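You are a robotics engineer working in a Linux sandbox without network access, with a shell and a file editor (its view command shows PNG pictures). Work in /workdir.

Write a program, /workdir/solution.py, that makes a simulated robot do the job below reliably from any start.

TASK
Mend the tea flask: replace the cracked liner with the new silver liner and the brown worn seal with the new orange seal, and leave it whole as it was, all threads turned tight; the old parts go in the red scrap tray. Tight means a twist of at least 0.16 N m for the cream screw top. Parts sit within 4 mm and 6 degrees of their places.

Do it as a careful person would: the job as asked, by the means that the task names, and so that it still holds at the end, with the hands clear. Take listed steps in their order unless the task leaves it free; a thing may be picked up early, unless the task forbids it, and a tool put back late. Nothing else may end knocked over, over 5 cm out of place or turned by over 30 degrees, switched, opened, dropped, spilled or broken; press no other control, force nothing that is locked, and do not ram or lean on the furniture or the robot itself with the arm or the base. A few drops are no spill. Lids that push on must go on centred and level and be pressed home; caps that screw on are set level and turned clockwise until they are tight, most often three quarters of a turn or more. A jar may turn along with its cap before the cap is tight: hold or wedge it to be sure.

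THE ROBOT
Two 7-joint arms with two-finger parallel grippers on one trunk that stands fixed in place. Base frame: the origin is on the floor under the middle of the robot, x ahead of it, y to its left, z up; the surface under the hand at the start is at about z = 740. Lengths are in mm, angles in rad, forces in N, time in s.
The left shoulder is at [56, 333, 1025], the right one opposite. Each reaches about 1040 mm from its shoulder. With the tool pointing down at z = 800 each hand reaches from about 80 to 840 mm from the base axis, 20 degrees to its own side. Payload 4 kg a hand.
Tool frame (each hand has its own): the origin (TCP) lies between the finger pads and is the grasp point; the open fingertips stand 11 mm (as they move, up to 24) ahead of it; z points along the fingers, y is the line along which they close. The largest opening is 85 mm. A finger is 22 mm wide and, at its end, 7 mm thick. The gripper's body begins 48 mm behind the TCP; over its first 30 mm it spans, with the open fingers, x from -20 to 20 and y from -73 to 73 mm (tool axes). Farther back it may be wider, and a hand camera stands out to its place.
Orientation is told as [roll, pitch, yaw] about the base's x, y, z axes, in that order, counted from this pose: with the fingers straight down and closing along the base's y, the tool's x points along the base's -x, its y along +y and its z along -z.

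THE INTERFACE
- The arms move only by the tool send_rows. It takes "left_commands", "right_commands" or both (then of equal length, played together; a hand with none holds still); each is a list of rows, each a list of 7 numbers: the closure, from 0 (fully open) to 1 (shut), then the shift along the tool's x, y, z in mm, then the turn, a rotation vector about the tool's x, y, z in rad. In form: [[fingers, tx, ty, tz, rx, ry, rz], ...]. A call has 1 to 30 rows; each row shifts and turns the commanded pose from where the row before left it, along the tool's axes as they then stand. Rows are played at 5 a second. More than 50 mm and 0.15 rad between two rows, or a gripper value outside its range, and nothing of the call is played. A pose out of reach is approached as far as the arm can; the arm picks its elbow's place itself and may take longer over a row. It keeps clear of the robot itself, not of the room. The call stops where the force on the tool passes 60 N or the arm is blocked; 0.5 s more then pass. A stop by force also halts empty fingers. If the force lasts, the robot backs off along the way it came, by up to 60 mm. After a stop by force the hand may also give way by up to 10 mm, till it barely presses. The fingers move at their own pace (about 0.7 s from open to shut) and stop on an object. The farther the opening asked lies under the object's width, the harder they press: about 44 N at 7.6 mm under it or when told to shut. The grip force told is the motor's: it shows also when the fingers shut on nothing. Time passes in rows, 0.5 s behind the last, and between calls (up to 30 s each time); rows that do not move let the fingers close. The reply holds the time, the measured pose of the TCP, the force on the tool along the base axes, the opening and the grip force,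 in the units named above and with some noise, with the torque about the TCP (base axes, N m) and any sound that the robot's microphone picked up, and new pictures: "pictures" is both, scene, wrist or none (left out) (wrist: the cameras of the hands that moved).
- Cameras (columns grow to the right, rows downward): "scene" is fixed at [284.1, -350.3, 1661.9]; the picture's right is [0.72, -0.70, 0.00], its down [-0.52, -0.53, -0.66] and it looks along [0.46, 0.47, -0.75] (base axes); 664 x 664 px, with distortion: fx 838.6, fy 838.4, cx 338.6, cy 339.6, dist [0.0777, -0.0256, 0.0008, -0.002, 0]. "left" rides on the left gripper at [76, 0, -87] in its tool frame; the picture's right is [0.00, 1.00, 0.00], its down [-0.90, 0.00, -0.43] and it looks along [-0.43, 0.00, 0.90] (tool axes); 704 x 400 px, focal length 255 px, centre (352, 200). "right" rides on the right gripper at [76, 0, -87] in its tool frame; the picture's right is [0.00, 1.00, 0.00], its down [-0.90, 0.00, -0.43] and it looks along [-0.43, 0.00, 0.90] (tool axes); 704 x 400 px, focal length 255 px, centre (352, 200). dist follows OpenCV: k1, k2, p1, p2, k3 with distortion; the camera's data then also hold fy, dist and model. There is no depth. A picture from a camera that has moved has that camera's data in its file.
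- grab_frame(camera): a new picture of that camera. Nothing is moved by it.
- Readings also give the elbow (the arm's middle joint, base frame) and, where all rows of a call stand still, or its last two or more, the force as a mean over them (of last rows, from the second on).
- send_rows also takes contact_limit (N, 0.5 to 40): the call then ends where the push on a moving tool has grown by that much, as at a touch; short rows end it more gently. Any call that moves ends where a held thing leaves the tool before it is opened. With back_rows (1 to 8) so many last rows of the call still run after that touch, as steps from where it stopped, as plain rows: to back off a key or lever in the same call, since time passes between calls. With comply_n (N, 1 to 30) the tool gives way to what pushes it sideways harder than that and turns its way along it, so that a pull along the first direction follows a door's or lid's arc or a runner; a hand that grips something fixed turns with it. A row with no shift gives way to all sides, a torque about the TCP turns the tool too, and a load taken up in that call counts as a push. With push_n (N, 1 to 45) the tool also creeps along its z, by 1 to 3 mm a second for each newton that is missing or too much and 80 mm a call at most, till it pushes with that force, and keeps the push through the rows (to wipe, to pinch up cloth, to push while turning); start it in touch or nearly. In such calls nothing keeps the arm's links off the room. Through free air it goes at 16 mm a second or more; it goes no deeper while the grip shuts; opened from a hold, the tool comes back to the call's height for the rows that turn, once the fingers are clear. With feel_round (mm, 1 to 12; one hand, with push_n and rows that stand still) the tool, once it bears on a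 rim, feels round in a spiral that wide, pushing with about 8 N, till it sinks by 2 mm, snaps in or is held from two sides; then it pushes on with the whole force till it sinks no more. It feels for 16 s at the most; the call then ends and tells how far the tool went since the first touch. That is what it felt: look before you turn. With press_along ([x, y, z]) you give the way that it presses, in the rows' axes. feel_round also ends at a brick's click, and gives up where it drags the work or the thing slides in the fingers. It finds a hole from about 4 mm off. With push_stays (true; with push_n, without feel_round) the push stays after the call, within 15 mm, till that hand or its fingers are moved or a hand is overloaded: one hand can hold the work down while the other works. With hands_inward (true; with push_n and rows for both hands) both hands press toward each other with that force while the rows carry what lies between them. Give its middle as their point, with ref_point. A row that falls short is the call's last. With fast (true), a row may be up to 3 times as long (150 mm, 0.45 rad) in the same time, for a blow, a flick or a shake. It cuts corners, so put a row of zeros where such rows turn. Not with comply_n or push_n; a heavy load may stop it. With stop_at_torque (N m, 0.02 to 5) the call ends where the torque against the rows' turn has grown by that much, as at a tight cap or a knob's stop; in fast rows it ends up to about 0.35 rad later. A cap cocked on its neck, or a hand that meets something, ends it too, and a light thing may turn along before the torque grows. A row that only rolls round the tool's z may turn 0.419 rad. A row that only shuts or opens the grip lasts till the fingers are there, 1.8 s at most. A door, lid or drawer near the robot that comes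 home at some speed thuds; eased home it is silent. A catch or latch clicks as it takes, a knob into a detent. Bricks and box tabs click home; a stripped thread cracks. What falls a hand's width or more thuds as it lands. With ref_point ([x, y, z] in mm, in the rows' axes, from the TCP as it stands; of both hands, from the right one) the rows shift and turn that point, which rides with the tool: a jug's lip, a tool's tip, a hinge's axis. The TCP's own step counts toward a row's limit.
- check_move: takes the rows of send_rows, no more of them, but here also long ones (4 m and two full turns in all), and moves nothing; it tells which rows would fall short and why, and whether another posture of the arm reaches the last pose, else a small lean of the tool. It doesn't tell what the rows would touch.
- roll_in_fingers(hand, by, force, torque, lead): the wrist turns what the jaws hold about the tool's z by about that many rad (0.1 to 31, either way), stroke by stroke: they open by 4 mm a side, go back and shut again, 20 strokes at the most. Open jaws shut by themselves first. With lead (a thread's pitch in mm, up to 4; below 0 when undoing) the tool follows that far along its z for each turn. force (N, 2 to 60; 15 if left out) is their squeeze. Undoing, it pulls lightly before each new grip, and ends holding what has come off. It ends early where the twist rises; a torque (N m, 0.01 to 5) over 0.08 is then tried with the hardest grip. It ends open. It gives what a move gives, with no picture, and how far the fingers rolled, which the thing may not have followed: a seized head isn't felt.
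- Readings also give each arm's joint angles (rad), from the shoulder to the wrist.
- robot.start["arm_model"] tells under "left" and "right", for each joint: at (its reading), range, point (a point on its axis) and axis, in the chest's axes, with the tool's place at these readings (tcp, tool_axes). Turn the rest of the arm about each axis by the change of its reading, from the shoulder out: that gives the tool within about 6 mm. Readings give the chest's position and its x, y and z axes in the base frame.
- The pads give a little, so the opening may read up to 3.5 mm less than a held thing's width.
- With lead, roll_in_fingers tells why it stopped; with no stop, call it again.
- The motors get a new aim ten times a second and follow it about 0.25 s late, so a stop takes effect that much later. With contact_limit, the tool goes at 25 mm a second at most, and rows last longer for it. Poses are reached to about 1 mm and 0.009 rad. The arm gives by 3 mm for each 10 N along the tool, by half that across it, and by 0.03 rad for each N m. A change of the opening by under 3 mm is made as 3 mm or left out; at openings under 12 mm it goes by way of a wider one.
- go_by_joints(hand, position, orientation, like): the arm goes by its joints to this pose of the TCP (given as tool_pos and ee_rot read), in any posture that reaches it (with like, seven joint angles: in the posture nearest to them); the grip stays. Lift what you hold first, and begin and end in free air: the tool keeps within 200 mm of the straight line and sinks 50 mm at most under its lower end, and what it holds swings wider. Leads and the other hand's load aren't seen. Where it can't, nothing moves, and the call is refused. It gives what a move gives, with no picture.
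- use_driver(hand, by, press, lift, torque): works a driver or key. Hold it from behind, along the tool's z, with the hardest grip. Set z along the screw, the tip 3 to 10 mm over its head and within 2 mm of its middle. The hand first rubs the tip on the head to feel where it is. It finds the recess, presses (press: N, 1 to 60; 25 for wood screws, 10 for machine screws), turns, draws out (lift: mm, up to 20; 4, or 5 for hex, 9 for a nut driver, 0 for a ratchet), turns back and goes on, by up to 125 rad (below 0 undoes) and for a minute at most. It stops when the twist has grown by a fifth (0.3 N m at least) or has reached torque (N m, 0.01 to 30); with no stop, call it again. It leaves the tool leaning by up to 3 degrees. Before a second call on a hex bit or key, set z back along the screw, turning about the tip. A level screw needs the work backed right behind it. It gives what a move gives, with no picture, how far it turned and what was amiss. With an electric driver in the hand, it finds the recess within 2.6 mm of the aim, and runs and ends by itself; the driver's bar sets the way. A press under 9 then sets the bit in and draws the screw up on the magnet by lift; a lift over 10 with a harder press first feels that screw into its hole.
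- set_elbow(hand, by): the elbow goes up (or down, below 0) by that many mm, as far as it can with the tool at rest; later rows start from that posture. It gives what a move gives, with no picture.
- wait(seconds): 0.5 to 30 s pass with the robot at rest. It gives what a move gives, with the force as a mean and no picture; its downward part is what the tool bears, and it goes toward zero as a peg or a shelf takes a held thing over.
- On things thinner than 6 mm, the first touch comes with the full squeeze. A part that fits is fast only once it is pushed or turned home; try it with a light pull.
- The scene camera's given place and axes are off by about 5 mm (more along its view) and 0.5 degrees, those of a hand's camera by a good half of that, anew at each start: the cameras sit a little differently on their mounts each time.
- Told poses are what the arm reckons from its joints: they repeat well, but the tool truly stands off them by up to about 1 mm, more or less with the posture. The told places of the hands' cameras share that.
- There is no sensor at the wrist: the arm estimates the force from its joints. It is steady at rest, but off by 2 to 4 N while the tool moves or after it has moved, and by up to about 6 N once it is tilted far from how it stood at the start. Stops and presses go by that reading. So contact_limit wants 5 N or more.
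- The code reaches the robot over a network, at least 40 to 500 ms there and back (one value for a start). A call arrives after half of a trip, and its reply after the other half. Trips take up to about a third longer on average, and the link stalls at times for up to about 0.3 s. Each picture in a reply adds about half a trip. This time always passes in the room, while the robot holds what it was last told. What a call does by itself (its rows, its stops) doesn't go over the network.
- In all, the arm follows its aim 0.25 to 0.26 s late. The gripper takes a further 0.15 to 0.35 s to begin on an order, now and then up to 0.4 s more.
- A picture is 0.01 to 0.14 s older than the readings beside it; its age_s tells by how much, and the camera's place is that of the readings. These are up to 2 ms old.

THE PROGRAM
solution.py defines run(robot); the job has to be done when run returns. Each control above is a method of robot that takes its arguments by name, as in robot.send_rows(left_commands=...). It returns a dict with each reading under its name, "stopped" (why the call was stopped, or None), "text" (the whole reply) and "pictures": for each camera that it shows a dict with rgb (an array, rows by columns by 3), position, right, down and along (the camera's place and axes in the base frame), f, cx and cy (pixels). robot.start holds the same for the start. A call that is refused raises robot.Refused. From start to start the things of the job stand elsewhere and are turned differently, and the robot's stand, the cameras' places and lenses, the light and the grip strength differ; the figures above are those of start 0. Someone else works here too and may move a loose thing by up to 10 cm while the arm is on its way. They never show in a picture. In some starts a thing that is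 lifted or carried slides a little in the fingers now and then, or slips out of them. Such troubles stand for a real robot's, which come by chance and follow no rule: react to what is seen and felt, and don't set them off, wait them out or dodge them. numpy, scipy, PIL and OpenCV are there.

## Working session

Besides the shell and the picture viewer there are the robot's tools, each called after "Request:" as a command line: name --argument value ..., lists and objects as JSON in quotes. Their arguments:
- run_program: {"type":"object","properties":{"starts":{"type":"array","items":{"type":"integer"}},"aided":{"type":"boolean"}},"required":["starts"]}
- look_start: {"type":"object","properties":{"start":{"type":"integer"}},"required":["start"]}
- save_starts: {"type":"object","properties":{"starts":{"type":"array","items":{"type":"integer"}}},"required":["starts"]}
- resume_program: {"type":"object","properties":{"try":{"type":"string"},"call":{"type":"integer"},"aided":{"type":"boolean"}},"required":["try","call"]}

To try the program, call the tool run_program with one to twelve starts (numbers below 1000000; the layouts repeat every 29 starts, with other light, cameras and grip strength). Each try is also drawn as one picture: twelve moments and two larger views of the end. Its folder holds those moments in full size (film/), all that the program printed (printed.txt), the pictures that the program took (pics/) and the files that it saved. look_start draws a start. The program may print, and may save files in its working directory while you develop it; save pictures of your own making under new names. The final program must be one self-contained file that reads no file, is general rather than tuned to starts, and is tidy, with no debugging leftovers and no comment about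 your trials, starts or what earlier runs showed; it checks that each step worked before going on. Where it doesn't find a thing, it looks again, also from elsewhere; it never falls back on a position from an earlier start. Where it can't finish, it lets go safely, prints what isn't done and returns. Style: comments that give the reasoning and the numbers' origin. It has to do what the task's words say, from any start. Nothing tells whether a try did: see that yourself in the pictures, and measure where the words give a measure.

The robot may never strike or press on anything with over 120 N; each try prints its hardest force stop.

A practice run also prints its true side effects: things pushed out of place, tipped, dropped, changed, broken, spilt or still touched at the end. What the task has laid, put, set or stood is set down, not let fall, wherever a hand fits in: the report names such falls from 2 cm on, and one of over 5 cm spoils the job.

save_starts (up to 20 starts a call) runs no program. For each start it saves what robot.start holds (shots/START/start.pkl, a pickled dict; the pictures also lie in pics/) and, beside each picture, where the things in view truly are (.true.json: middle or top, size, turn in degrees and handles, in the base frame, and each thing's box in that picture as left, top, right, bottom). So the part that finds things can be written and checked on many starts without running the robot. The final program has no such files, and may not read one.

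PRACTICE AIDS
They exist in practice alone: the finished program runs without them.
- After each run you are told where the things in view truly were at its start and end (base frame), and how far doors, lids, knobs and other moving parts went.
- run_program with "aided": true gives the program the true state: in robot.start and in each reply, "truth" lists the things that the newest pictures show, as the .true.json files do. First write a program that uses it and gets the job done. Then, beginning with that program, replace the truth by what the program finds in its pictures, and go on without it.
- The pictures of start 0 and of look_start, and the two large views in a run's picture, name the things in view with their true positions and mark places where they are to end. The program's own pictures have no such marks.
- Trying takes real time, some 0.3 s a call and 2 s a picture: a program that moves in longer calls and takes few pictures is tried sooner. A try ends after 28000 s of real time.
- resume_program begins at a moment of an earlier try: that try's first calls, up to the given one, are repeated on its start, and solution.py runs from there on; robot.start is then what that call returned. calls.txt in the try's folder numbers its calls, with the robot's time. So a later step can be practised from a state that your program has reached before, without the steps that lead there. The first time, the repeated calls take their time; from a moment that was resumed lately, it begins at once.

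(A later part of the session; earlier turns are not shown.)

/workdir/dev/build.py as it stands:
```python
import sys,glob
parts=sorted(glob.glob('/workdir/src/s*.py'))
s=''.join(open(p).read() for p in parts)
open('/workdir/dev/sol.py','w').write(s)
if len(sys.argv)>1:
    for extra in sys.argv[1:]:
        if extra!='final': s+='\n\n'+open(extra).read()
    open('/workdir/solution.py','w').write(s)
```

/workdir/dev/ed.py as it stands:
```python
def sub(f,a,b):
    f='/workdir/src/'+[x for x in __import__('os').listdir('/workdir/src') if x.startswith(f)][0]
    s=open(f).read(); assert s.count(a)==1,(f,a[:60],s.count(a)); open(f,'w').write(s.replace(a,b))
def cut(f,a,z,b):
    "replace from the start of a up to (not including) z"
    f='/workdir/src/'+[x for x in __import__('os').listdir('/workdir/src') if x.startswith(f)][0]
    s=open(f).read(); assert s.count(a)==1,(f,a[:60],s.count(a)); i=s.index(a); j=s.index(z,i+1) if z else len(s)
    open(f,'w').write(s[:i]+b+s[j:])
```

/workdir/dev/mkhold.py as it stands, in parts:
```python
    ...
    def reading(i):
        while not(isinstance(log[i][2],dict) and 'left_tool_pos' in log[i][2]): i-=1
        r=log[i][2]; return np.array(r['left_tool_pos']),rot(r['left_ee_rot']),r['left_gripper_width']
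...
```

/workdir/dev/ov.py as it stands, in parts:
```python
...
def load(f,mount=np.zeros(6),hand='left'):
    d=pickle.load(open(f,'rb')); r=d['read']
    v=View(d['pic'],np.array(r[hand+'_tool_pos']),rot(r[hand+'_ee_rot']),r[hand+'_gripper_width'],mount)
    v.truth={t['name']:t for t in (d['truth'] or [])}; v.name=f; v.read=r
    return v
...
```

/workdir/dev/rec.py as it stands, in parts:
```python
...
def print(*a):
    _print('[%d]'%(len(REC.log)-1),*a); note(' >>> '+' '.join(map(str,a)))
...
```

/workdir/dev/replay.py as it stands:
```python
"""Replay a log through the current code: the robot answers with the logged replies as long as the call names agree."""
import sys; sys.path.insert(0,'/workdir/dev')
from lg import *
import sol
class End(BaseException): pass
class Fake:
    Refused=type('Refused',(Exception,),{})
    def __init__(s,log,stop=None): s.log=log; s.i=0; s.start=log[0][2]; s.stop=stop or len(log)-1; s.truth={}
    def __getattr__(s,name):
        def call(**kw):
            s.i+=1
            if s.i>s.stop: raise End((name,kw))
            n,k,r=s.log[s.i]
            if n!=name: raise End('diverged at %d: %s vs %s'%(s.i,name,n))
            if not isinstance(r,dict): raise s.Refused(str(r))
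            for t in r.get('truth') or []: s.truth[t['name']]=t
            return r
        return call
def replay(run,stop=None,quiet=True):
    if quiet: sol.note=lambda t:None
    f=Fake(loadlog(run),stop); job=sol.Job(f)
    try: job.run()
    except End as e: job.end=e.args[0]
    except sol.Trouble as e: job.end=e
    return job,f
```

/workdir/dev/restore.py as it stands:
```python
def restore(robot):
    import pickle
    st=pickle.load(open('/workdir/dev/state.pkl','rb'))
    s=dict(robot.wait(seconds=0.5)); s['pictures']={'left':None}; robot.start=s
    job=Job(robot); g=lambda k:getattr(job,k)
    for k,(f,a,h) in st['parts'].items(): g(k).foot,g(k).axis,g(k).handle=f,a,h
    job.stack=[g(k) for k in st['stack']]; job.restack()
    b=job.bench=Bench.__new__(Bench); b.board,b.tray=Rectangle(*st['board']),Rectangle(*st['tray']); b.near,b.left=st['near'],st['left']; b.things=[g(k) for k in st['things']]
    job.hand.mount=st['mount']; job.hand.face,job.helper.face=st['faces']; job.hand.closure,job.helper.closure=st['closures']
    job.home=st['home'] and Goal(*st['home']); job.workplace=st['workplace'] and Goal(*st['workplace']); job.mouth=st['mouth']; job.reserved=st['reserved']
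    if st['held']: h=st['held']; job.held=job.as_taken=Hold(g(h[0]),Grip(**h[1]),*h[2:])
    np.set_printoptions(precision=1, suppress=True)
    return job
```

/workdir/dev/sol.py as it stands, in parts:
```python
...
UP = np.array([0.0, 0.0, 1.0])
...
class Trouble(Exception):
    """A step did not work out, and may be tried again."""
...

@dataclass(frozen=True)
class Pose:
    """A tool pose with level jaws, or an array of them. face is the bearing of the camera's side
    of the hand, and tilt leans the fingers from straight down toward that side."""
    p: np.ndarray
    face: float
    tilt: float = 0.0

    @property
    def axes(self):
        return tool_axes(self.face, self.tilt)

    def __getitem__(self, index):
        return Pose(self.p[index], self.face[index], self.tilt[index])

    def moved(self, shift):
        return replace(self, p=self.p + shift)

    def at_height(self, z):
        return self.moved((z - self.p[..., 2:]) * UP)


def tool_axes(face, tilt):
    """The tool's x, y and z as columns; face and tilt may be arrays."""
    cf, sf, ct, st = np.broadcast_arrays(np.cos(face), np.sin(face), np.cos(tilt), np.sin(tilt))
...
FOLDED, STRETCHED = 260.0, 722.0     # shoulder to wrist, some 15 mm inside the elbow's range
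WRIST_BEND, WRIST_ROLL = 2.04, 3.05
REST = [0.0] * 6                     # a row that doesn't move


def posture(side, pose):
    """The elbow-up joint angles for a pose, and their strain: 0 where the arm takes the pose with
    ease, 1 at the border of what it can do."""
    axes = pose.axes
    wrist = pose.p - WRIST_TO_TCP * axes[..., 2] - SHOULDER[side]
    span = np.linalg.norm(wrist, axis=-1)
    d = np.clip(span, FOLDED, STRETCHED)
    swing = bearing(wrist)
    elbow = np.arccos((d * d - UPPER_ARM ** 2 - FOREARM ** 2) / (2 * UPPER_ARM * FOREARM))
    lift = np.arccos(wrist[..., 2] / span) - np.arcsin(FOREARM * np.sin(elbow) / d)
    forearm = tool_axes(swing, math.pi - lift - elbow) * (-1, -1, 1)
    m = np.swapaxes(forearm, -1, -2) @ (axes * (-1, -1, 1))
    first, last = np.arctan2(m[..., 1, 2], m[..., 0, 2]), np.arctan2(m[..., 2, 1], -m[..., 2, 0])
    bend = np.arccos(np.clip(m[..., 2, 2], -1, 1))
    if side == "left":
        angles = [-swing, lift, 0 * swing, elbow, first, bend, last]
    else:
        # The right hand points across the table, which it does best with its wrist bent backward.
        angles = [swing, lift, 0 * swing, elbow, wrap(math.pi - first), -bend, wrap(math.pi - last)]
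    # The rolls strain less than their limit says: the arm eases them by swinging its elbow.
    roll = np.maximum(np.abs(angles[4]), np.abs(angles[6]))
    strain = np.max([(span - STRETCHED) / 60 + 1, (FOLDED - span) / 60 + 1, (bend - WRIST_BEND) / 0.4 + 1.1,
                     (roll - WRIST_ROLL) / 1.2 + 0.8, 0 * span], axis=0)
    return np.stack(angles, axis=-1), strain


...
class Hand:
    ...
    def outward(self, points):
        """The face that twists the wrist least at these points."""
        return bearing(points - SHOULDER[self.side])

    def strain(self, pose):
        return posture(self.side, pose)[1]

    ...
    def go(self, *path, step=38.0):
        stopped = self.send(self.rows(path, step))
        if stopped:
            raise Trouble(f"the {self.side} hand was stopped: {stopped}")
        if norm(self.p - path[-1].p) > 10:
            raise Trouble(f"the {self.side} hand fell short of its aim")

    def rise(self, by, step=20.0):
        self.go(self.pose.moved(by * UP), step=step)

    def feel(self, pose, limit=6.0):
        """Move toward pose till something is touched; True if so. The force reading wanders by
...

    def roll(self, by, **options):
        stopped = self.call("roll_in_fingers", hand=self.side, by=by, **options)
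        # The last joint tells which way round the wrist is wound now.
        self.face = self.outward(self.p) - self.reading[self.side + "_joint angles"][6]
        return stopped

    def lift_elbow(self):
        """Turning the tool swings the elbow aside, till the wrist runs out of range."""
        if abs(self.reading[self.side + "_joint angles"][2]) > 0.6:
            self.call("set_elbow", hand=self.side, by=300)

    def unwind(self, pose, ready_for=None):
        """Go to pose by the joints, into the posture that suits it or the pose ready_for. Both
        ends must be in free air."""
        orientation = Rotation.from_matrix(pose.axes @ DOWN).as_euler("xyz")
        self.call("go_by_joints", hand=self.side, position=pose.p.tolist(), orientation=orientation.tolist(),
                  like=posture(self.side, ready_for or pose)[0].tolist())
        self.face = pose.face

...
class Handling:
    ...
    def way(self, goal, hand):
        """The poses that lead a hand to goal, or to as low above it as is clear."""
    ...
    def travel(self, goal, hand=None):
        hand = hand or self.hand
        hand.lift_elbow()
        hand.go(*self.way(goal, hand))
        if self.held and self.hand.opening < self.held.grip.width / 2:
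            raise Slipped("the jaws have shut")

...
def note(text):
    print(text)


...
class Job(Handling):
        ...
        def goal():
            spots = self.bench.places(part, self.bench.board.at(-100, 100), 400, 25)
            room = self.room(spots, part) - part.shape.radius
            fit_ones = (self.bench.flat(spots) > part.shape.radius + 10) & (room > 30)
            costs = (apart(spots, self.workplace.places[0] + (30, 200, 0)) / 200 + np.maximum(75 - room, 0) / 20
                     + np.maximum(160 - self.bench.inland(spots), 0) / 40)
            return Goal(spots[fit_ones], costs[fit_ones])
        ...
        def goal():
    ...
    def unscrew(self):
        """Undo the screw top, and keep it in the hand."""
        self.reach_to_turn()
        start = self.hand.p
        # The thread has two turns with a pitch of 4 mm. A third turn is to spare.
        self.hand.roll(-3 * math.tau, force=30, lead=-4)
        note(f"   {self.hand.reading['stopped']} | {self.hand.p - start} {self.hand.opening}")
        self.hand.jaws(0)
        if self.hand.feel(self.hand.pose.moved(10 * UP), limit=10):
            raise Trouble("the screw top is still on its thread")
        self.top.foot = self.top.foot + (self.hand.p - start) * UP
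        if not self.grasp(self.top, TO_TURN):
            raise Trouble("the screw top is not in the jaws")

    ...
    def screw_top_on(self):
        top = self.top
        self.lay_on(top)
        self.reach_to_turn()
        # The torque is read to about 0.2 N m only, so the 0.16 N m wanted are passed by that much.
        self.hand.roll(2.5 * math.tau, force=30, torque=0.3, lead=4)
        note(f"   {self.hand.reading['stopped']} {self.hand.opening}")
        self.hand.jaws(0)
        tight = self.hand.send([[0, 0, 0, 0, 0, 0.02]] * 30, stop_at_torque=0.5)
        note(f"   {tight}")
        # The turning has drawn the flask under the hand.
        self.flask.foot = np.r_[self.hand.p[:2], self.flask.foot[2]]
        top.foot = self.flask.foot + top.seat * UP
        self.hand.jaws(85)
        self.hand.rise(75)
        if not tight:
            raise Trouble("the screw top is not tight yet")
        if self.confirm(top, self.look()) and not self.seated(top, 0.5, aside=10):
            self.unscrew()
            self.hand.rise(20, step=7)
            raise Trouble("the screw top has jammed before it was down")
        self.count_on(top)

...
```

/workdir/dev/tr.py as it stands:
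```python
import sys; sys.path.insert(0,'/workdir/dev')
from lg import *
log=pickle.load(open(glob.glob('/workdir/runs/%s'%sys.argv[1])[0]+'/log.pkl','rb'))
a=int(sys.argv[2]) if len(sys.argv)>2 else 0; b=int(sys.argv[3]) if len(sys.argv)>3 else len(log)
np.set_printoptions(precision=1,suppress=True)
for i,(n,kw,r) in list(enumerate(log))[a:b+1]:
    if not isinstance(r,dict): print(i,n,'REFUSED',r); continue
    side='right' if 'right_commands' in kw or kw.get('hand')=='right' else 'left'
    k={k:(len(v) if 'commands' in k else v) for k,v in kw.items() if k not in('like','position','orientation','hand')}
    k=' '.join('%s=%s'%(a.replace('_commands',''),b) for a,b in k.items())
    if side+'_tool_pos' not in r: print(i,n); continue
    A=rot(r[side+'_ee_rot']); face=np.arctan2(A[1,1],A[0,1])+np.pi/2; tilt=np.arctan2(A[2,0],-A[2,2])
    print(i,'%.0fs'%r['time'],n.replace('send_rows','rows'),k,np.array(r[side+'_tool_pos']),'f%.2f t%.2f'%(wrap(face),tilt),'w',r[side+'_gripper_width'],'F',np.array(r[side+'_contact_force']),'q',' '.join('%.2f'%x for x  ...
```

View /workdir/runs/042_start67/film.png

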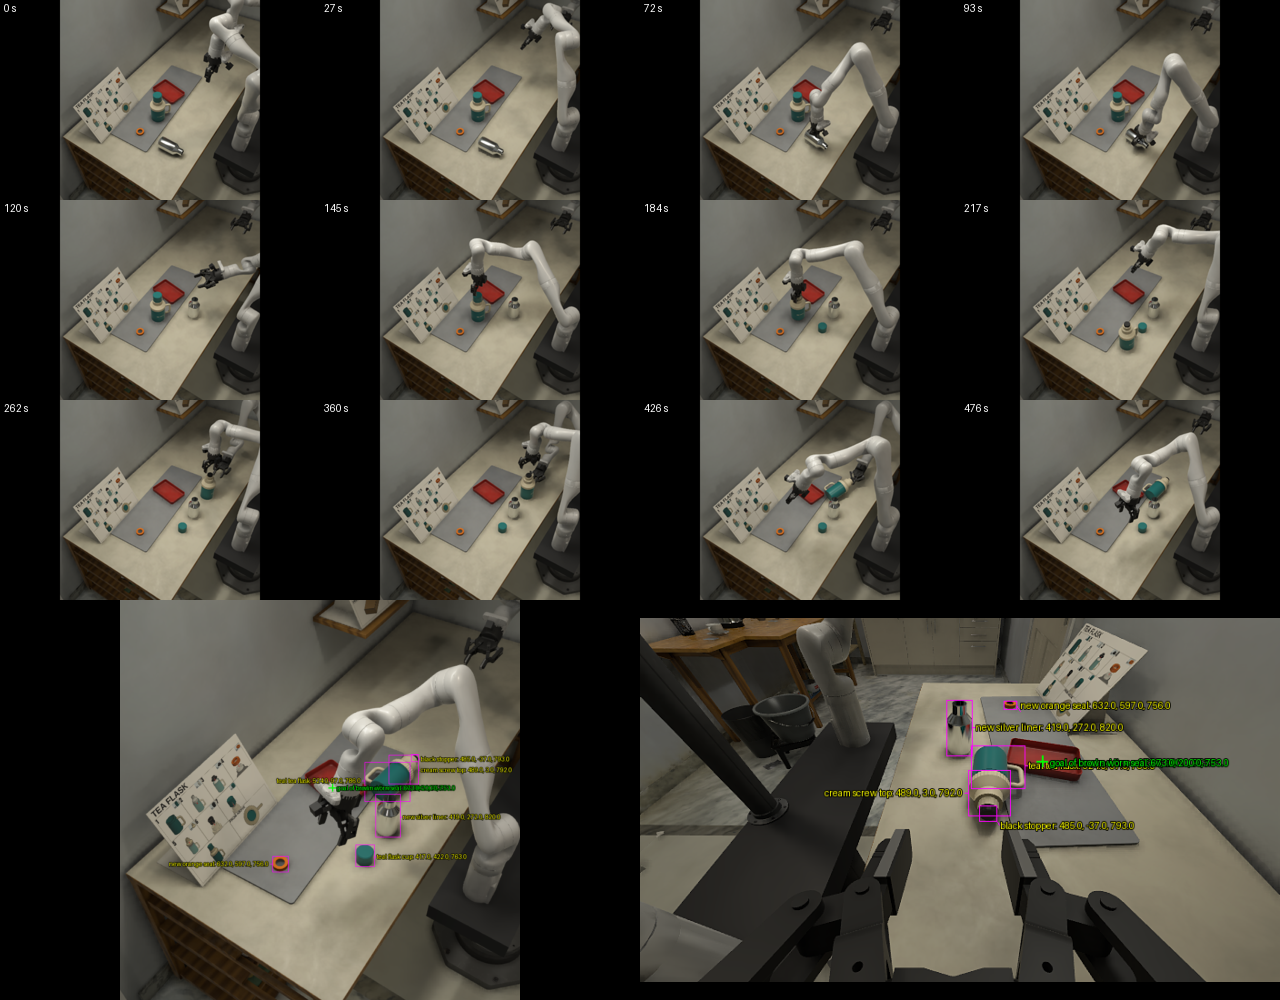

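```bash
cd /workdir; awk -F'[][ ]' '$2>=17 && $2<=172 && $2!=""' runs/042_start67/notes.txt | grep -v "in hand\|^  " | cut -c1-200 | tail -42; python3 dev/tr.py 042_start67 120 172 | grep -v grab | cut -c1-150
```

```text
[49 145s]   flask 0.73 at [606.7 423.4 749. ] [-0.  0.  1.]
[49 145s]   cup 0.84 at [606.4 423.6 923.7] [-0.  0.  1.]
[52 151s]   width 58.0
[60 165s]   landed True [ 0.5 -0.1  0.3]
[63 168s]   cup 0.85 at [415.9 420.2 739.9] [0. 0. 1.]
[63 168s]== get hold of the flask
[66 173s]   flask 0.66 at [606.4 423.3 749. ] [-0.  0.  1.]
[69 180s]   width 66.0
[73 188s]   !! left hand out of reach, approached as far as the arm can: row 13 (row 13: joint 6, 7 at its end (1 is at the shoulder); short by 9.0 mm and 0.017 rad)
[73 188s] >>> Trying again: the left hand fell short of its aim
[79 200s]   landed True [-0.1  0.1 -0.5]
[92 223s]   flask 0.59 at [436.4 568.6 740. ] [0. 0. 1.]
[95 231s]   flask 0.56 at [439.9 570.5 739.9] [-0.  0.  1.]
[98 237s]   width 66.0
[106 254s]   landed True [ 0.1 -0.2  0.5]
[109 257s]   flask 0.67 at [424.3  51.2 739.8] [0. 0. 1.]
[114 268s]== take the screw top off
[117 272s]   flask 0.61 at [423.7  51.6 739.8] [0. 0. 1.]
[117 272s]   screw top 0.61 at [424.   51.6 851.4] [0. 0. 1.]
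[120 341s]   None | [0.6 0.3 6.8] 80.4
[125 347s]   width 65.2
[129 353s]   !! stopped in row 4 (left hand): the held thing left the tool; the commanded pose is now the measured one
[129 353s] >>> Trying again: stopped in row 4 (left hand): the held thing left the tool; the commanded pose is now the measured one
[133 358s]   screw top 0.39 at [425.8  62.6 863.4] [ 0.1 -0.   1. ]
[136 362s]   flask 0.32 at [424.8  64.  740. ] [0. 0. 1.]
[136 362s]   screw top 0.57 at [425.4  63.1 862. ] [0.  0.1 1. ]
[139 369s]   width 66.5
[143 375s]   !! stopped in row 4 (left hand): the held thing left the tool; the commanded pose is now the measured one
[143 375s] >>> Trying again: stopped in row 4 (left hand): the held thing left the tool; the commanded pose is now the measured one
[146 378s]   screw top 0.67 at [429.4  63.9 861.8] [0.  0.1 1. ]
[149 382s]   flask 0.31 at [430.5  70.5 740.1] [-0.  0.  1.]
[149 382s]   screw top 0.61 at [429.7  63.8 862.2] [0.  0.1 1. ]
[152 388s]   width 66.5
[156 395s]   !! stopped in row 4 (left hand): the held thing left the tool; the commanded pose is now the measured one
[156 395s] >>> Trying again: stopped in row 4 (left hand): the held thing left the tool; the commanded pose is now the measured one
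[160 400s]   screw top 0.56 at [435.   67.6 863. ] [0.  0.1 1. ]
[163 403s]   flask 0.27 at [436.   76.4 740.1] [ 0. -0.  1.]
[163 403s]   screw top 0.60 at [435.   67.7 862.9] [0.  0.1 1. ]
[166 410s]   width 66.8
[170 416s]   !! stopped in row 5 (right hand): the held thing left the tool; the commanded pose is now the measured one
[170 416s] >>> Trying again: stopped in row 5 (right hand): the held thing left the tool; the commanded pose is now the measured one
[171 417s]   !! heard: thud
120 341s roll_in_fingers by=-18.84955592153876 force=30 lead=-4 [425.2  51.8 927.3] f-0.11 t-0.00 w 80.4 F [-1.1 -0.8 -1. ] q 1.40 0.81 1.36 1.68 2.32
121 343s rows left=1 [425.2  51.8 927.5] f-0.11 t-0.00 w 65.2 F [-1.3 -1.  -0.4] q 1.40 0.81 1.36 1.68 2.32 -1.35 -2.93 
122 344s rows left=3 contact_limit=10 [424.5  51.8 929.8] f-0.11 t-0.01 w 65.2 F [-0.5 -1.6 -2.8] q 1.40 0.81 1.36 1.67 2.33 -1.36 -2.94 stopped in ro
123 345s rows left=5 contact_limit=6.0 [424.6  52.  932.6] f-0.11 t-0.01 w 65.2 F [-1.5 -0.1 -5.2] q 1.41 0.81 1.36 1.66 2.34 -1.37 -2.94 stopped in r
124 346s rows left=2 contact_limit=10 [425.1  51.4 935.1] f-0.11 t-0.01 w 65.2 F [-1.9  0.7 -7.9] q 1.41 0.81 1.37 1.65 2.35 -1.38 -2.95 
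125 347s rows left=1 [425.2  51.3 935.3] f-0.11 t-0.01 w 65.2 F [-1.9  0.7 -8.1] q 1.41 0.81 1.37 1.65 2.35 -1.38 -2.95 
126 349s rows left=4 [423.7  50.  949.5] f-0.12 t-0.01 w 65.5 F [  0.6  -6.4 -23.6] q 1.42 0.81 1.41 1.63 2.34 -1.42 -2.94 
128 351s set_elbow by=300 [423.6  49.9 949.4] f-0.12 t-0.01 w 65.5 F [  0.2  -6.2 -23.6] q 1.38 0.71 1.25 1.63 2.46 -1.33 -3.04 
129 353s rows left=15 [ 454.6   48.2 1013.7] f-0.18 t-0.00 w 0.0 F [-0.4 -0.1  0.6] q 1.33 0.76 1.42 1.42 2.38 -1.58 -2.93 stopped in row 4 (left hand
130 355s rows left=1 [ 454.6   48.2 1013.7] f-0.18 t-0.00 w 85.2 F [-0.3 -0.2  0.6] q 1.33 0.76 1.42 1.42 2.38 -1.58 -2.93 
131 356s set_elbow by=300 [ 454.5   48.1 1013.9] f-0.18 t-0.00 w 85.2 F [0.5 1.7 0.2] q 1.29 0.68 1.26 1.42 2.49 -1.50 -3.02 
132 358s rows left=7 [ 454.8   47.6 1009.5] f-0.62 t0.20 w 85.2 F [ 0.5 -0.8 -1.1] q 1.46 0.58 1.36 1.65 2.44 -1.23 -2.52 
134 360s set_elbow by=300 [ 454.8   48.1 1009.6] f-0.62 t0.20 w 85.2 F [ 0.4 -1.2  0.3] q 1.11 0.35 0.69 1.64 2.85 -1.04 -2.88 
135 362s rows left=5 [ 430.    61.9 1007.1] f-0.63 t0.00 w 85.2 F [ 0.4 -0.9 -0.3] q 1.17 0.46 0.83 1.52 2.80 -1.31 -2.82 
137 364s rows left=2 [425.5  70.4 987.2] f-0.63 t0.00 w 85.2 F [-1.  -0.2 -1.6] q 1.21 0.47 0.89 1.60 2.76 -1.25 -2.76 
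138 367s rows left=13 contact_limit=6.0 [425.8  70.7 930.9] f-0.63 t0.00 w 85.2 F [-0.4 -1.3  0.2] q 1.28 0.61 1.05 1.70 2.57 -1.17 -2.59 
139 369s rows left=1 [425.3  69.8 931.4] f-0.63 t0.00 w 66.5 F [-0.4 -2.   3.1] q 1.28 0.61 1.05 1.70 2.57 -1.17 -2.59 
140 370s rows left=4 [423.6  68.8 944.2] f-0.63 t-0.00 w 66.0 F [ -0.2  -5.5 -16.9] q 1.30 0.60 1.07 1.68 2.59 -1.20 -2.61 
142 373s set_elbow by=300 [423.3  69.1 944. ] f-0.63 t-0.00 w 66.0 F [  0.3  -6.2 -17. ] q 0.85 0.43 0.33 1.67 2.99 -1.07 -2.99 
143 375s rows left=15 [ 431.9   70.2 1013. ] f-0.63 t0.02 w 45.1 F [ 0.1  0.1 -0.7] q 0.98 0.39 0.54 1.53 2.93 -1.27 -2.92 stopped in row 4 (left hand
144 377s rows left=1 [ 432.2   70.6 1013.7] f-0.63 t0.02 w 85.2 F [-1.4  1.2 -0.7] q 0.98 0.38 0.54 1.54 2.93 -1.26 -2.92 
145 378s rows left=5 [ 431.7   70.6 1010.4] f-0.60 t0.20 w 85.2 F [ 0.7 -1.  -1.6] q 1.21 0.29 0.78 1.74 2.88 -1.01 -2.89 
147 380s set_elbow by=300 [ 431.8   70.6 1010.6] f-0.60 t0.20 w 85.2 F [-0.5 -2.3 -0.8] q 0.91 0.25 0.38 1.73 3.02 -0.99 -3.04 
148 382s rows left=5 [ 431.    70.7 1005. ] f-0.62 t0.00 w 85.2 F [-1.4  0.3 -1.6] q 1.01 0.41 0.59 1.54 2.91 -1.27 -2.91 
150 384s rows left=2 [429.5  71.4 986.7] f-0.62 t0.00 w 85.2 F [ 0.8 -0.2 -0.1] q 1.06 0.43 0.67 1.58 2.86 -1.22 -2.87 
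151 387s rows left=13 contact_limit=6.0 [430.8  70.7 929.9] f-0.61 t0.00 w 85.2 F [ 0.4 -0.3  1.4] q 1.23 0.59 0.98 1.69 2.61 -1.15 -2.64 
152 388s rows left=1 [431.   70.1 931. ] f-0.61 t0.00 w 66.5 F [ 0.  -1.3  3.5] q 1.23 0.59 0.98 1.69 2.61 -1.16 -2.64 
153 390s rows left=4 [429.7  68.8 944.5] f-0.61 t-0.01 w 66.0 F [  0.9  -4.3 -14.9] q 1.25 0.58 1.00 1.66 2.63 -1.19 -2.66 
155 393s set_elbow by=300 [429.8  68.9 944.4] f-0.61 t-0.01 w 66.0 F [  0.   -4.4 -13.6] q 0.95 0.46 0.50 1.65 2.90 -1.10 -2.92 
156 395s rows left=14 [ 469.4   56.2 1013.3] f-0.59 t-0.01 w 0.0 F [-0.9  0.   1.1] q 1.09 0.56 0.85 1.37 2.73 -1.40 -2.79 stopped in row 4 (left hand
157 396s rows left=1 [ 469.4   56.2 1013.2] f-0.59 t-0.01 w 85.2 F [-0.9  0.   1. ] q 1.09 0.56 0.85 1.37 2.73 -1.40 -2.79 
158 398s set_elbow by=300 [ 469.4   56.3 1013.5] f-0.59 t-0.01 w 85.2 F [-0.5  0.9  1. ] q 0.87 0.48 0.46 1.36 2.92 -1.35 -2.96 
159 400s rows left=5 [ 469.4   56.5 1010.2] f-0.59 t0.20 w 85.2 F [-1.1  0.1  0.5] q 1.07 0.37 0.69 1.62 2.84 -1.05 -2.87 
161 401s set_elbow by=300 [ 469.3   56.3 1009.8] f-0.59 t0.20 w 85.2 F [-0.3  0.3 -0.3] q 0.90 0.34 0.43 1.61 2.96 -1.02 -2.98 
162 403s rows left=5 [ 436.    76.5 1008.2] f-0.60 t-0.01 w 85.2 F [-1.  -1.7 -0.8] q 1.05 0.43 0.68 1.52 2.87 -1.30 -2.88 
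164 405s rows left=2 [436.5  76.6 987.4] f-0.60 t0.00 w 85.2 F [ 0.7  0.4 -0.2] q 1.09 0.45 0.74 1.58 2.82 -1.24 -2.83 
165 408s rows left=13 contact_limit=6.0 [436.6  76.5 930.6] f-0.60 t0.00 w 85.2 F [ 0.5 -1.   0.5] q 1.23 0.60 0.99 1.69 2.60 -1.15 -2.63 
166 410s rows left=1 [436.6  75.8 931.4] f-0.60 t0.00 w 66.8 F [ 0.  -2.   2.4] q 1.22 0.60 0.99 1.68 2.60 -1.16 -2.63 
167 411s rows left=4 [434.2  74.3 944.2] f-0.60 t-0.00 w 66.5 F [  1.   -5.8 -18.2] q 1.24 0.58 1.01 1.66 2.62 -1.19 -2.65 
169 414s set_elbow by=300 [434.7  73.8 944.2] f-0.60 t-0.00 w 66.5 F [ -0.7  -5.8 -16.8] q 0.94 0.46 0.50 1.65 2.90 -1.10 -2.92 
170 416s rows left=14 [ 496.3   51.2 1013.3] f-0.58 t-0.02 w 66.0 F [-1.4  0.  -3.9] q 1.05 0.65 0.92 1.26 2.64 -1.49 -2.75 stopped in row 5 (right ha
171 417s rows left=1 [ 496.1   51.1 1013.7] f-0.58 t-0.02 w 85.2 F [-1.4  0.7  0.8] q 1.05 0.64 0.92 1.26 2.64 -1.49 -2.75 
172 419s set_elbow by=300 [ 496.    51.3 1013.6] f-0.58 t-0.02 w 85.2 F [-1.2 -1.   1.5] q 0.75 0.54 0.32 1.25 2.98 -1.40 -3.00 
```

```bash
cd /workdir; cat > /tmp/h.py <<'E'
import glob,pickle,re,numpy as np
np.set_printoptions(precision=1,suppress=True,linewidth=200)
rows=[];flips=[]
for d in sorted(glob.glob('/workdir/runs/04[02]*')+glob.glob('/workdir/runs/038*')):
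    log=pickle.load(open(d+'/log.pkl','rb'))
    rd=[(i,n,k,r) for i,(n,k,r) in enumerate(log) if isinstance(r,dict) and 'left_tool_pos' in r]
    fl=[i for i,n,k,r in rd if r['left_joint angles'][5]<0]
    if fl: flips.append((d[-11:],fl[0],fl[-1],len(fl)))
    for j,(i,n,k,r) in enumerate(rd):
        if n=='roll_in_fingers' and k['by']<0:
            z0=rd[j-1][3]['left_tool_pos'][2]
            if d.endswith(('start67','start52')): print(d[-11:],r['text'][:420].replace('\n',' / '),[x for x in r if not x.startswith(('left','right'))])
            rows.append([r['left_tool_pos'][2]-z0]+[rd[j+m][3]['left_contact_force'][2] for m in (1,2,3,4)]+[rd[j+m][3]['left_tool_pos'][2]-z0 for m in (2,4)])
rows=np.array(rows); print(len(rows)); print(np.percentile(rows,[0,5,50,95,100],axis=0)); print(np.sort(rows[:,0])); print(flips)
E
python3 /tmp/h.py
```

```text
042_start52 time: 170.2 / left_tool_pos: [360.3, -2.8, 930.0] / left_ee_rot: [0.01, -0.001, -0.312] / left_contact_force: [0.3, -1.6, -0.7] / left_mean force: [0.24, -1.55, -0.93] / left_ft_torque: [0.33, -0.11, 0.38] / left_gripper_width: 80.7 / left_grip_force: 0.1 / left_joint angles: [1.588, 0.719, 1.262, 1.703, -0.707, 1.265, -2.997] / left_elbow: [65.0, 47.9, 1337.0] / right_tool_pos: [360.9, -89.9, 805.4] / right_ee_rot: [0.0, 1.22, -1.569] / ri ['stopped', 'text', 'time', 'chest position', 'chest axes', 'fingers rolled', 'strokes', 'truth', 'pictures']
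042_start67 time: 340.9 / left_tool_pos: [425.2, 51.8, 927.3] / left_ee_rot: [0.012, -0.004, 3.028] / left_contact_force: [-1.1, -0.8, -1.0] / left_mean force: [-1.17, -0.69, -0.91] / left_ft_torque: [0.15, -0.18, -0.07] / left_gripper_width: 80.4 / left_grip_force: 0.2 / left_joint angles: [1.4, 0.805, 1.358, 1.679, 2.323, -1.347, -2.927] / left_elbow: [122.0, 29.0, 1312.1] / right_tool_pos: [425.2, -36.0, 805.7] / right_ee_rot: [0.005, 1.22, -1.555 ['stopped', 'text', 'time', 'chest position', 'chest axes', 'fingers rolled', 'strokes', 'truth', 'pictures']
30
[[ 6.8 -3.1 -2.8 -5.2 -7.9  9.3 14.6]
 [ 9.1 -1.9 -2.7 -2.5 -2.6 15.  28.1]
 [13.7 -0.4 -1.  -1.  -1.2 24.  43.9]
 [15.6  1.7  0.8  0.9  0.5 25.3 46. ]
 [15.8  2.3  1.3  1.3  0.9 25.9 46.2]]
[ 6.8  9.1  9.1  9.3  9.4  9.4  9.7  9.8  9.9 10.  10.3 10.4 10.5 10.6 13.6 13.8 14.  14.  14.  14.2 14.3 14.4 15.  15.  15.1 15.3 15.4 15.4 15.7 15.8]
[('038_start40', 97, 291, 152), ('040_start38', 18, 20, 3), ('040_start43', 96, 99, 4), ('040_start50', 86, 87, 2), ('042_start32', 18, 23, 5), ('042_start36', 18, 104, 10), ('042_start38', 28, 276, 189), ('042_start61', 18, 23, 5), ('042_start65', 18, 298, 213), ('042_start67', 40, 199, 123)]
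```

```bash
cd /workdir; cat > /tmp/h.py <<'E'
import glob,pickle,re,numpy as np
for d in sorted(glob.glob('/workdir/runs/042*')):
    log=pickle.load(open(d+'/log.pkl','rb'))
    rd=[(i,n,k,r) for i,(n,k,r) in enumerate(log) if isinstance(r,dict) and 'left_tool_pos' in r]
    for j,(i,n,k,r) in enumerate(rd):
        if n=='roll_in_fingers':
            print(d[-7:],i,round(k['by'],1),r['fingers rolled'],r['strokes'],round(r['left_tool_pos'][2]-rd[j-1][3]['left_tool_pos'][2],1),str(r['stopped'])[:50],'q7 %.1f->%.1f'%(rd[j-1][3]['left_joint angles'][6],r['left_joint angles'][6]), 't %.0f'%(r['time']-rd[j-1][3]['time']))
E
python3 /tmp/h.py
```

```text
start32 66 -18.8 -13.09 5 10.4 None q7 -0.1->-3.0 t 64
start32 231 15.7 12.409 6 -5.3 the twist at the wrist rose to the torque asked fo q7 -0.1->1.8 t 61
start36 66 -18.8 -12.915 5 9.1 None q7 -0.2->-3.0 t 63
start36 229 15.7 12.252 6 -4.1 the twist at the wrist rose to the torque asked fo q7 0.1->1.9 t 60
start52 49 -18.8 -13.09 5 10.6 None q7 -0.3->-3.0 t 65
start52 213 15.7 12.427 6 -4.6 the twist at the wrist rose to the torque asked fo q7 0.0->1.8 t 62
start53 49 -18.8 -13.265 5 14.4 it has come off its thread and is still held q7 -0.2->-3.0 t 63
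start53 196 15.7 12.584 6 -6.0 the twist at the wrist rose to the torque asked fo q7 -0.1->1.7 t 61
start54 49 -18.8 -13.09 5 9.7 None q7 -0.2->-3.0 t 65
start54 196 15.7 12.409 6 -7.0 the twist at the wrist rose to the torque asked fo q7 -0.1->1.8 t 62
start55 49 -18.8 -13.09 5 9.4 None q7 -0.2->-3.0 t 65
start55 215 15.7 12.409 6 -5.1 the twist at the wrist rose to the torque asked fo q7 -0.0->1.8 t 61
start56 49 -18.8 -13.107 6 15.0 it has come off its thread and is still held q7 -0.2->-3.0 t 70
start56 215 15.7 12.409 6 -4.9 the twist at the wrist rose to the torque asked fo q7 -0.1->1.8 t 60
start57 50 -18.8 -13.09 5 15.0 it has come off its thread and is still held q7 -0.2->-3.0 t 62
start57 199 15.7 12.427 6 -5.7 the twist at the wrist rose to the torque asked fo q7 -0.0->1.8 t 61
start61 66 -18.8 -13.107 6 15.7 it has come off its thread and is still held q7 -0.2->-3.0 t 70
start61 247 15.7 12.427 6 -5.8 the twist at the wrist rose to the torque asked fo q7 0.2->1.8 t 61
start65 70 -18.8 -12.915 5 15.1 it has come off its thread and is still held q7 -2.6->-2.8 t 71
start65 251 15.7 12.374 6 -6.7 the twist at the wrist rose to the torque asked fo q7 -2.8->-0.5 t 60
start67 120 -18.8 -9.948 5 6.8 None q7 -2.6->-2.9 t 65
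```

```bash
cd /workdir; python3 - <<'E'
import sys; sys.path.insert(0,'/workdir/dev')
from ed import *
sub('s3','''WRIST_BEND, WRIST_ROLL = 2.04, 3.05
''','''WRIST_BEND, WRIST_ROLL = 2.04, 3.05
ACROSS = 1.05                        # swung farther inward than this, an arm may meet the trunk
''')
sub('s3','''                     (roll - WRIST_ROLL) / 1.2 + 0.8, 0 * span], axis=0)''',
'''                     (roll - WRIST_ROLL) / 1.2 + 0.8, (angles[0] - ACROSS) / 0.4 + 1, 0 * span], axis=0)''')
sub('s3','''    @property
    def pose(self):''','''    @property
    def joints(self):
        return self.reading[self.side + "_joint angles"]

    @property
    def pull(self):
        return -self.reading[self.side + "_contact_force"][2]

    @property
    def flipped(self):
        """In passing its straight position the left wrist may turn over. It then has little room
        to roll."""
        return self.side == "left" and self.joints[5] < 0 and abs(self.joints[4]) > math.pi / 2

    @property
    def pose(self):''')
cut('s3','    def roll(self, by','    def unwind(','''    def roll(self, by, **options):
        """Turn what the jaws hold. One call lasts a minute at most, which is about two turns."""
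        for _ in range(3):
            stopped = self.call("roll_in_fingers", hand=self.side, by=by, **options)
            by -= self.reading["fingers rolled"]
            if stopped or abs(by) < 0.5:
                break
        # The last joint tells which way round the wrist is wound now.
        self.face = self.outward(self.p) - self.joints[6]

    def lift_elbow(self):
        """Turning the tool swings the elbow aside, till the wrist runs out of range."""
        if abs(self.joints[2]) > 0.6:
            self.call("set_elbow", hand=self.side, by=300)

''')
sub('s5','''        hand.lift_elbow()
        hand.go(*self.way(goal, hand))
        if self.held and''','''        for _ in range(2):
            if hand.flipped and not self.held:
                with suppress(Trouble):      # any place in free air will do
                    hand.go(*self.way(STRAIGHT_WRIST, hand))
                hand.unwind(STRAIGHT_WRIST)
            hand.lift_elbow()
            hand.go(*self.way(goal, hand))
            if self.held or not hand.flipped:
                break
        if self.held and''')
sub('s5','''

@dataclass(frozen=True)
class Goal:''','''# Here the hand is nearly in line with the forearm, so that the wrist can turn over on the spot.
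STRAIGHT_WRIST = Pose(np.array([580.0, 330.0, 1110.0]), 0.0, 0.75)


@dataclass(frozen=True)
class Goal:''')
sub('s6','''        if self.hand.feel(self.hand.pose.moved(10 * UP), limit=10):
            raise Trouble("the screw top is still on its thread")
''','''        # The top weighs about 1 N. The flask, held by its handle, resists with 1 N for each mm.
        before = self.hand.pull
        self.hand.rise(14, step=5)
        note(f"   pull {before} {self.hand.pull}")
        if self.hand.pull > before + 7:
            self.hand.rise(-14, step=5)
            raise Trouble("the screw top is still on its thread")
''')
sub('s6',"self.hand.roll(2.5 * math.tau, force=30","self.hand.roll(3 * math.tau, force=30")
E
python3 dev/build.py; cat > /tmp/h.py <<'E'
import sys; sys.path.insert(0,'/workdir/dev')
import replay as R, sol, numpy as np, time
np.set_printoptions(precision=2,suppress=True,linewidth=200)
print(sol.posture('left',sol.STRAIGHT_WRIST))
old=sol.route
def route(hand,goal,*a):
    w=old(hand,goal,*a); s=np.array([float(hand.strain(p)) for p in w])
    print('route to',goal.p,round(goal.face,2),round(goal.tilt,2),'max',s.max().round(2),'n',len(w),sol.posture('left',goal)[0])
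    return w
sol.route=route
for run in ('042_start38','042_start32','042_start36'):
    job,f=R.replay(run,17); print(run,f.i)
E
python3 /tmp/h.py; cat dev/restore.py dev/t_a.py | head -40
```

```text
(array([-0.  ,  0.03,  0.  ,  1.89,  0.  ,  0.47,  0.  ]), np.float64(0.0))
route to [385.26 597.31 859.91] 3.15 -0.25 max 0.42 n 29 [-0.82  0.42  0.    2.06 -0.37  0.51 -2.02]
route to [415.57 270.15 831.88] -1.07 1.32 max 1.81 n 38 [-0.77  1.11  0.    2.31 -1.39  1.26 -2.86]
route to [466.16 520.61 831.88] 1.04 1.32 max 0.84 n 20 [ 0.26  1.14 -0.    2.39  1.92  1.44  2.76]
route to [466.16 520.61 831.88] 1.04 1.32 max 0.84 n 20 [ 0.26  1.14 -0.    2.39  1.92  1.44  2.76]
042_start38 18
route to [362.39 357.19 866.6 ] 3.15 0.0 max 0.81 n 29 [-0.09  0.28  0.    2.22  0.    0.63 -3.06]
route to [541.13 296.21 840.25] 0.53 1.57 max 0.84 n 24 [ 0.73  1.32 -0.    2.22  1.86  1.69  2.76]
route to [541.13 296.21 840.25] 0.53 1.57 max 0.84 n 24 [ 0.73  1.32 -0.    2.22  1.86  1.69  2.76]
042_start32 18
route to [471.42 451.93 861.7 ] 3.23 -0.25 max 0.56 n 29 [-0.33  0.4   0.    2.09 -0.15  0.41 -2.76]
route to [512.66 287.48 831.16] -0.69 1.32 max 1.26 n 35 [-0.59  1.14  0.    2.37 -1.93  1.44 -2.78]
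route to [512.75 287.55 831.16] 0.51 1.32 max 0.87 n 25 [ 0.78  1.14 -0.    2.37  1.92  1.44  2.78]
route to [512.75 287.55 831.16] 0.51 1.32 max 0.87 n 25 [ 0.78  1.14 -0.    2.37  1.92  1.44  2.78]
042_start36 18
def restore(robot):
    import pickle
    st=pickle.load(open('/workdir/dev/state.pkl','rb'))
    s=dict(robot.wait(seconds=0.5)); s['pictures']={'left':None}; robot.start=s
    job=Job(robot); g=lambda k:getattr(job,k)
    for k,(f,a,h) in st['parts'].items(): g(k).foot,g(k).axis,g(k).handle=f,a,h
    job.stack=[g(k) for k in st['stack']]; job.restack()
    b=job.bench=Bench.__new__(Bench); b.board,b.tray=Rectangle(*st['board']),Rectangle(*st['tray']); b.near,b.left=st['near'],st['left']; b.things=[g(k) for k in st['things']]
    job.hand.mount=st['mount']; job.hand.face,job.helper.face=st['faces']; job.hand.closure,job.helper.closure=st['closures']
    job.home=st['home'] and Goal(*st['home']); job.workplace=st['workplace'] and Goal(*st['workplace']); job.mouth=st['mouth']; job.reserved=st['reserved']
    if st['held']: h=st['held']; job.held=job.as_taken=Hold(g(h[0]),Grip(**h[1]),*h[2:])
    np.set_printoptions(precision=1, suppress=True)
    return job
def run(robot):
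    job=restore(robot)
    job.attempt(job.fit_seal)
    print(robot.truth['new orange seal'],robot.truth['new silver liner'])
```

```bash
cd /workdir; ls; ls dev src; wc -l src/*.py; cat dev/build.py; cat dev/rec.py
```

```text
dev
pics
runs
shots
solution.py
src
start0
dev:
__pycache__
a_tmp.py
base.py
build.py
cal0.py
cal1.py
ed.py
handles.py
holdrep.py
holdtest.py
kin.py
layouts.py
lg.py
mkhold.py
mont.py
mount0.npy
moved.py
ortho.py
ov.py
p.sh
rec.py
replay.py
restore.py
sealstat.py
shapes.py
side.py
slides.py
slips.py
sol.py
state.pkl
state.py
t_a.py
t_cling.py
t_seal.py
t_survey.py
t_twist.py
tr.py
tt.py
twist.py
zbias.py

src:
s1_head.py
s2_vision.py
s3_hand.py
s4_world.py
s5_skills.py
s6_job.py
   97 src/s1_head.py
  319 src/s2_vision.py
  261 src/s3_hand.py
  266 src/s4_world.py
  426 src/s5_skills.py
  334 src/s6_job.py
 1703 total
import sys,glob
parts=sorted(glob.glob('/workdir/src/s*.py'))
s=''.join(open(p).read() for p in parts)
open('/workdir/dev/sol.py','w').write(s)
if len(sys.argv)>1:
    for extra in sys.argv[1:]:
        if extra!='final': s+='\n\n'+open(extra).read()
    open('/workdir/solution.py','w').write(s)
# ---- development only: record every call and reply
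import pickle as _pk, traceback as _tb
def _pack(rep):
    r=dict(rep)
    if r.get('pictures'):
        r['pictures']={k:dict(v,rgb=cv2.imencode('.png',v['rgb'])[1]) for k,v in r['pictures'].items()}
    return r
_notes=open('notes.txt','w')
def note(text):
    _notes.write('[%d %.0fs]%s\n'%(len(REC.log)-1,REC.time,text)); _notes.flush()
_print=print
def print(*a):
    _print('[%d]'%(len(REC.log)-1),*a); note(' >>> '+' '.join(map(str,a)))
class _Rec:
    def __init__(s,robot):
        s._r=robot; s.start=robot.start; s.Refused=robot.Refused; s.log=[('start',{},_pack(robot.start))]; s.truth={}; s.time=0; s._note(robot.start)
    def _note(s,rep):
        s.time=rep.get('time',s.time)
        for t in rep.get('truth') or []: s.truth[t['name']]=t
    def __getattr__(s,name):
        f=getattr(s._r,name)
        def call(**kw):
            try: rep=f(**kw)
            except s.Refused as e:
                s.log.append((name,kw,e)); print('   REFUSED',name,e); raise
            s.log.append((name,kw,_pack(rep))); s._note(rep)
            for ln in rep['text'].split('\n'):
                if name!='set_elbow' and ('heard' in ln or 'out of reach' in ln or 'left the tool' in ln or 'passe' in ln or 'blocked' in ln): note('   !! '+ln[:150])
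            return rep
        return call
_run=run
def run(robot):
    global REC
    REC=_Rec(robot)
    try: _run(REC)
    except Exception as e: print("CRASH",repr(e)," < ".join("%s:%d"%(f.name,f.lineno) for f in _tb.extract_tb(e.__traceback__)[::-1]))
    finally: _pk.dump(REC.log,open('log.pkl','wb'))
```

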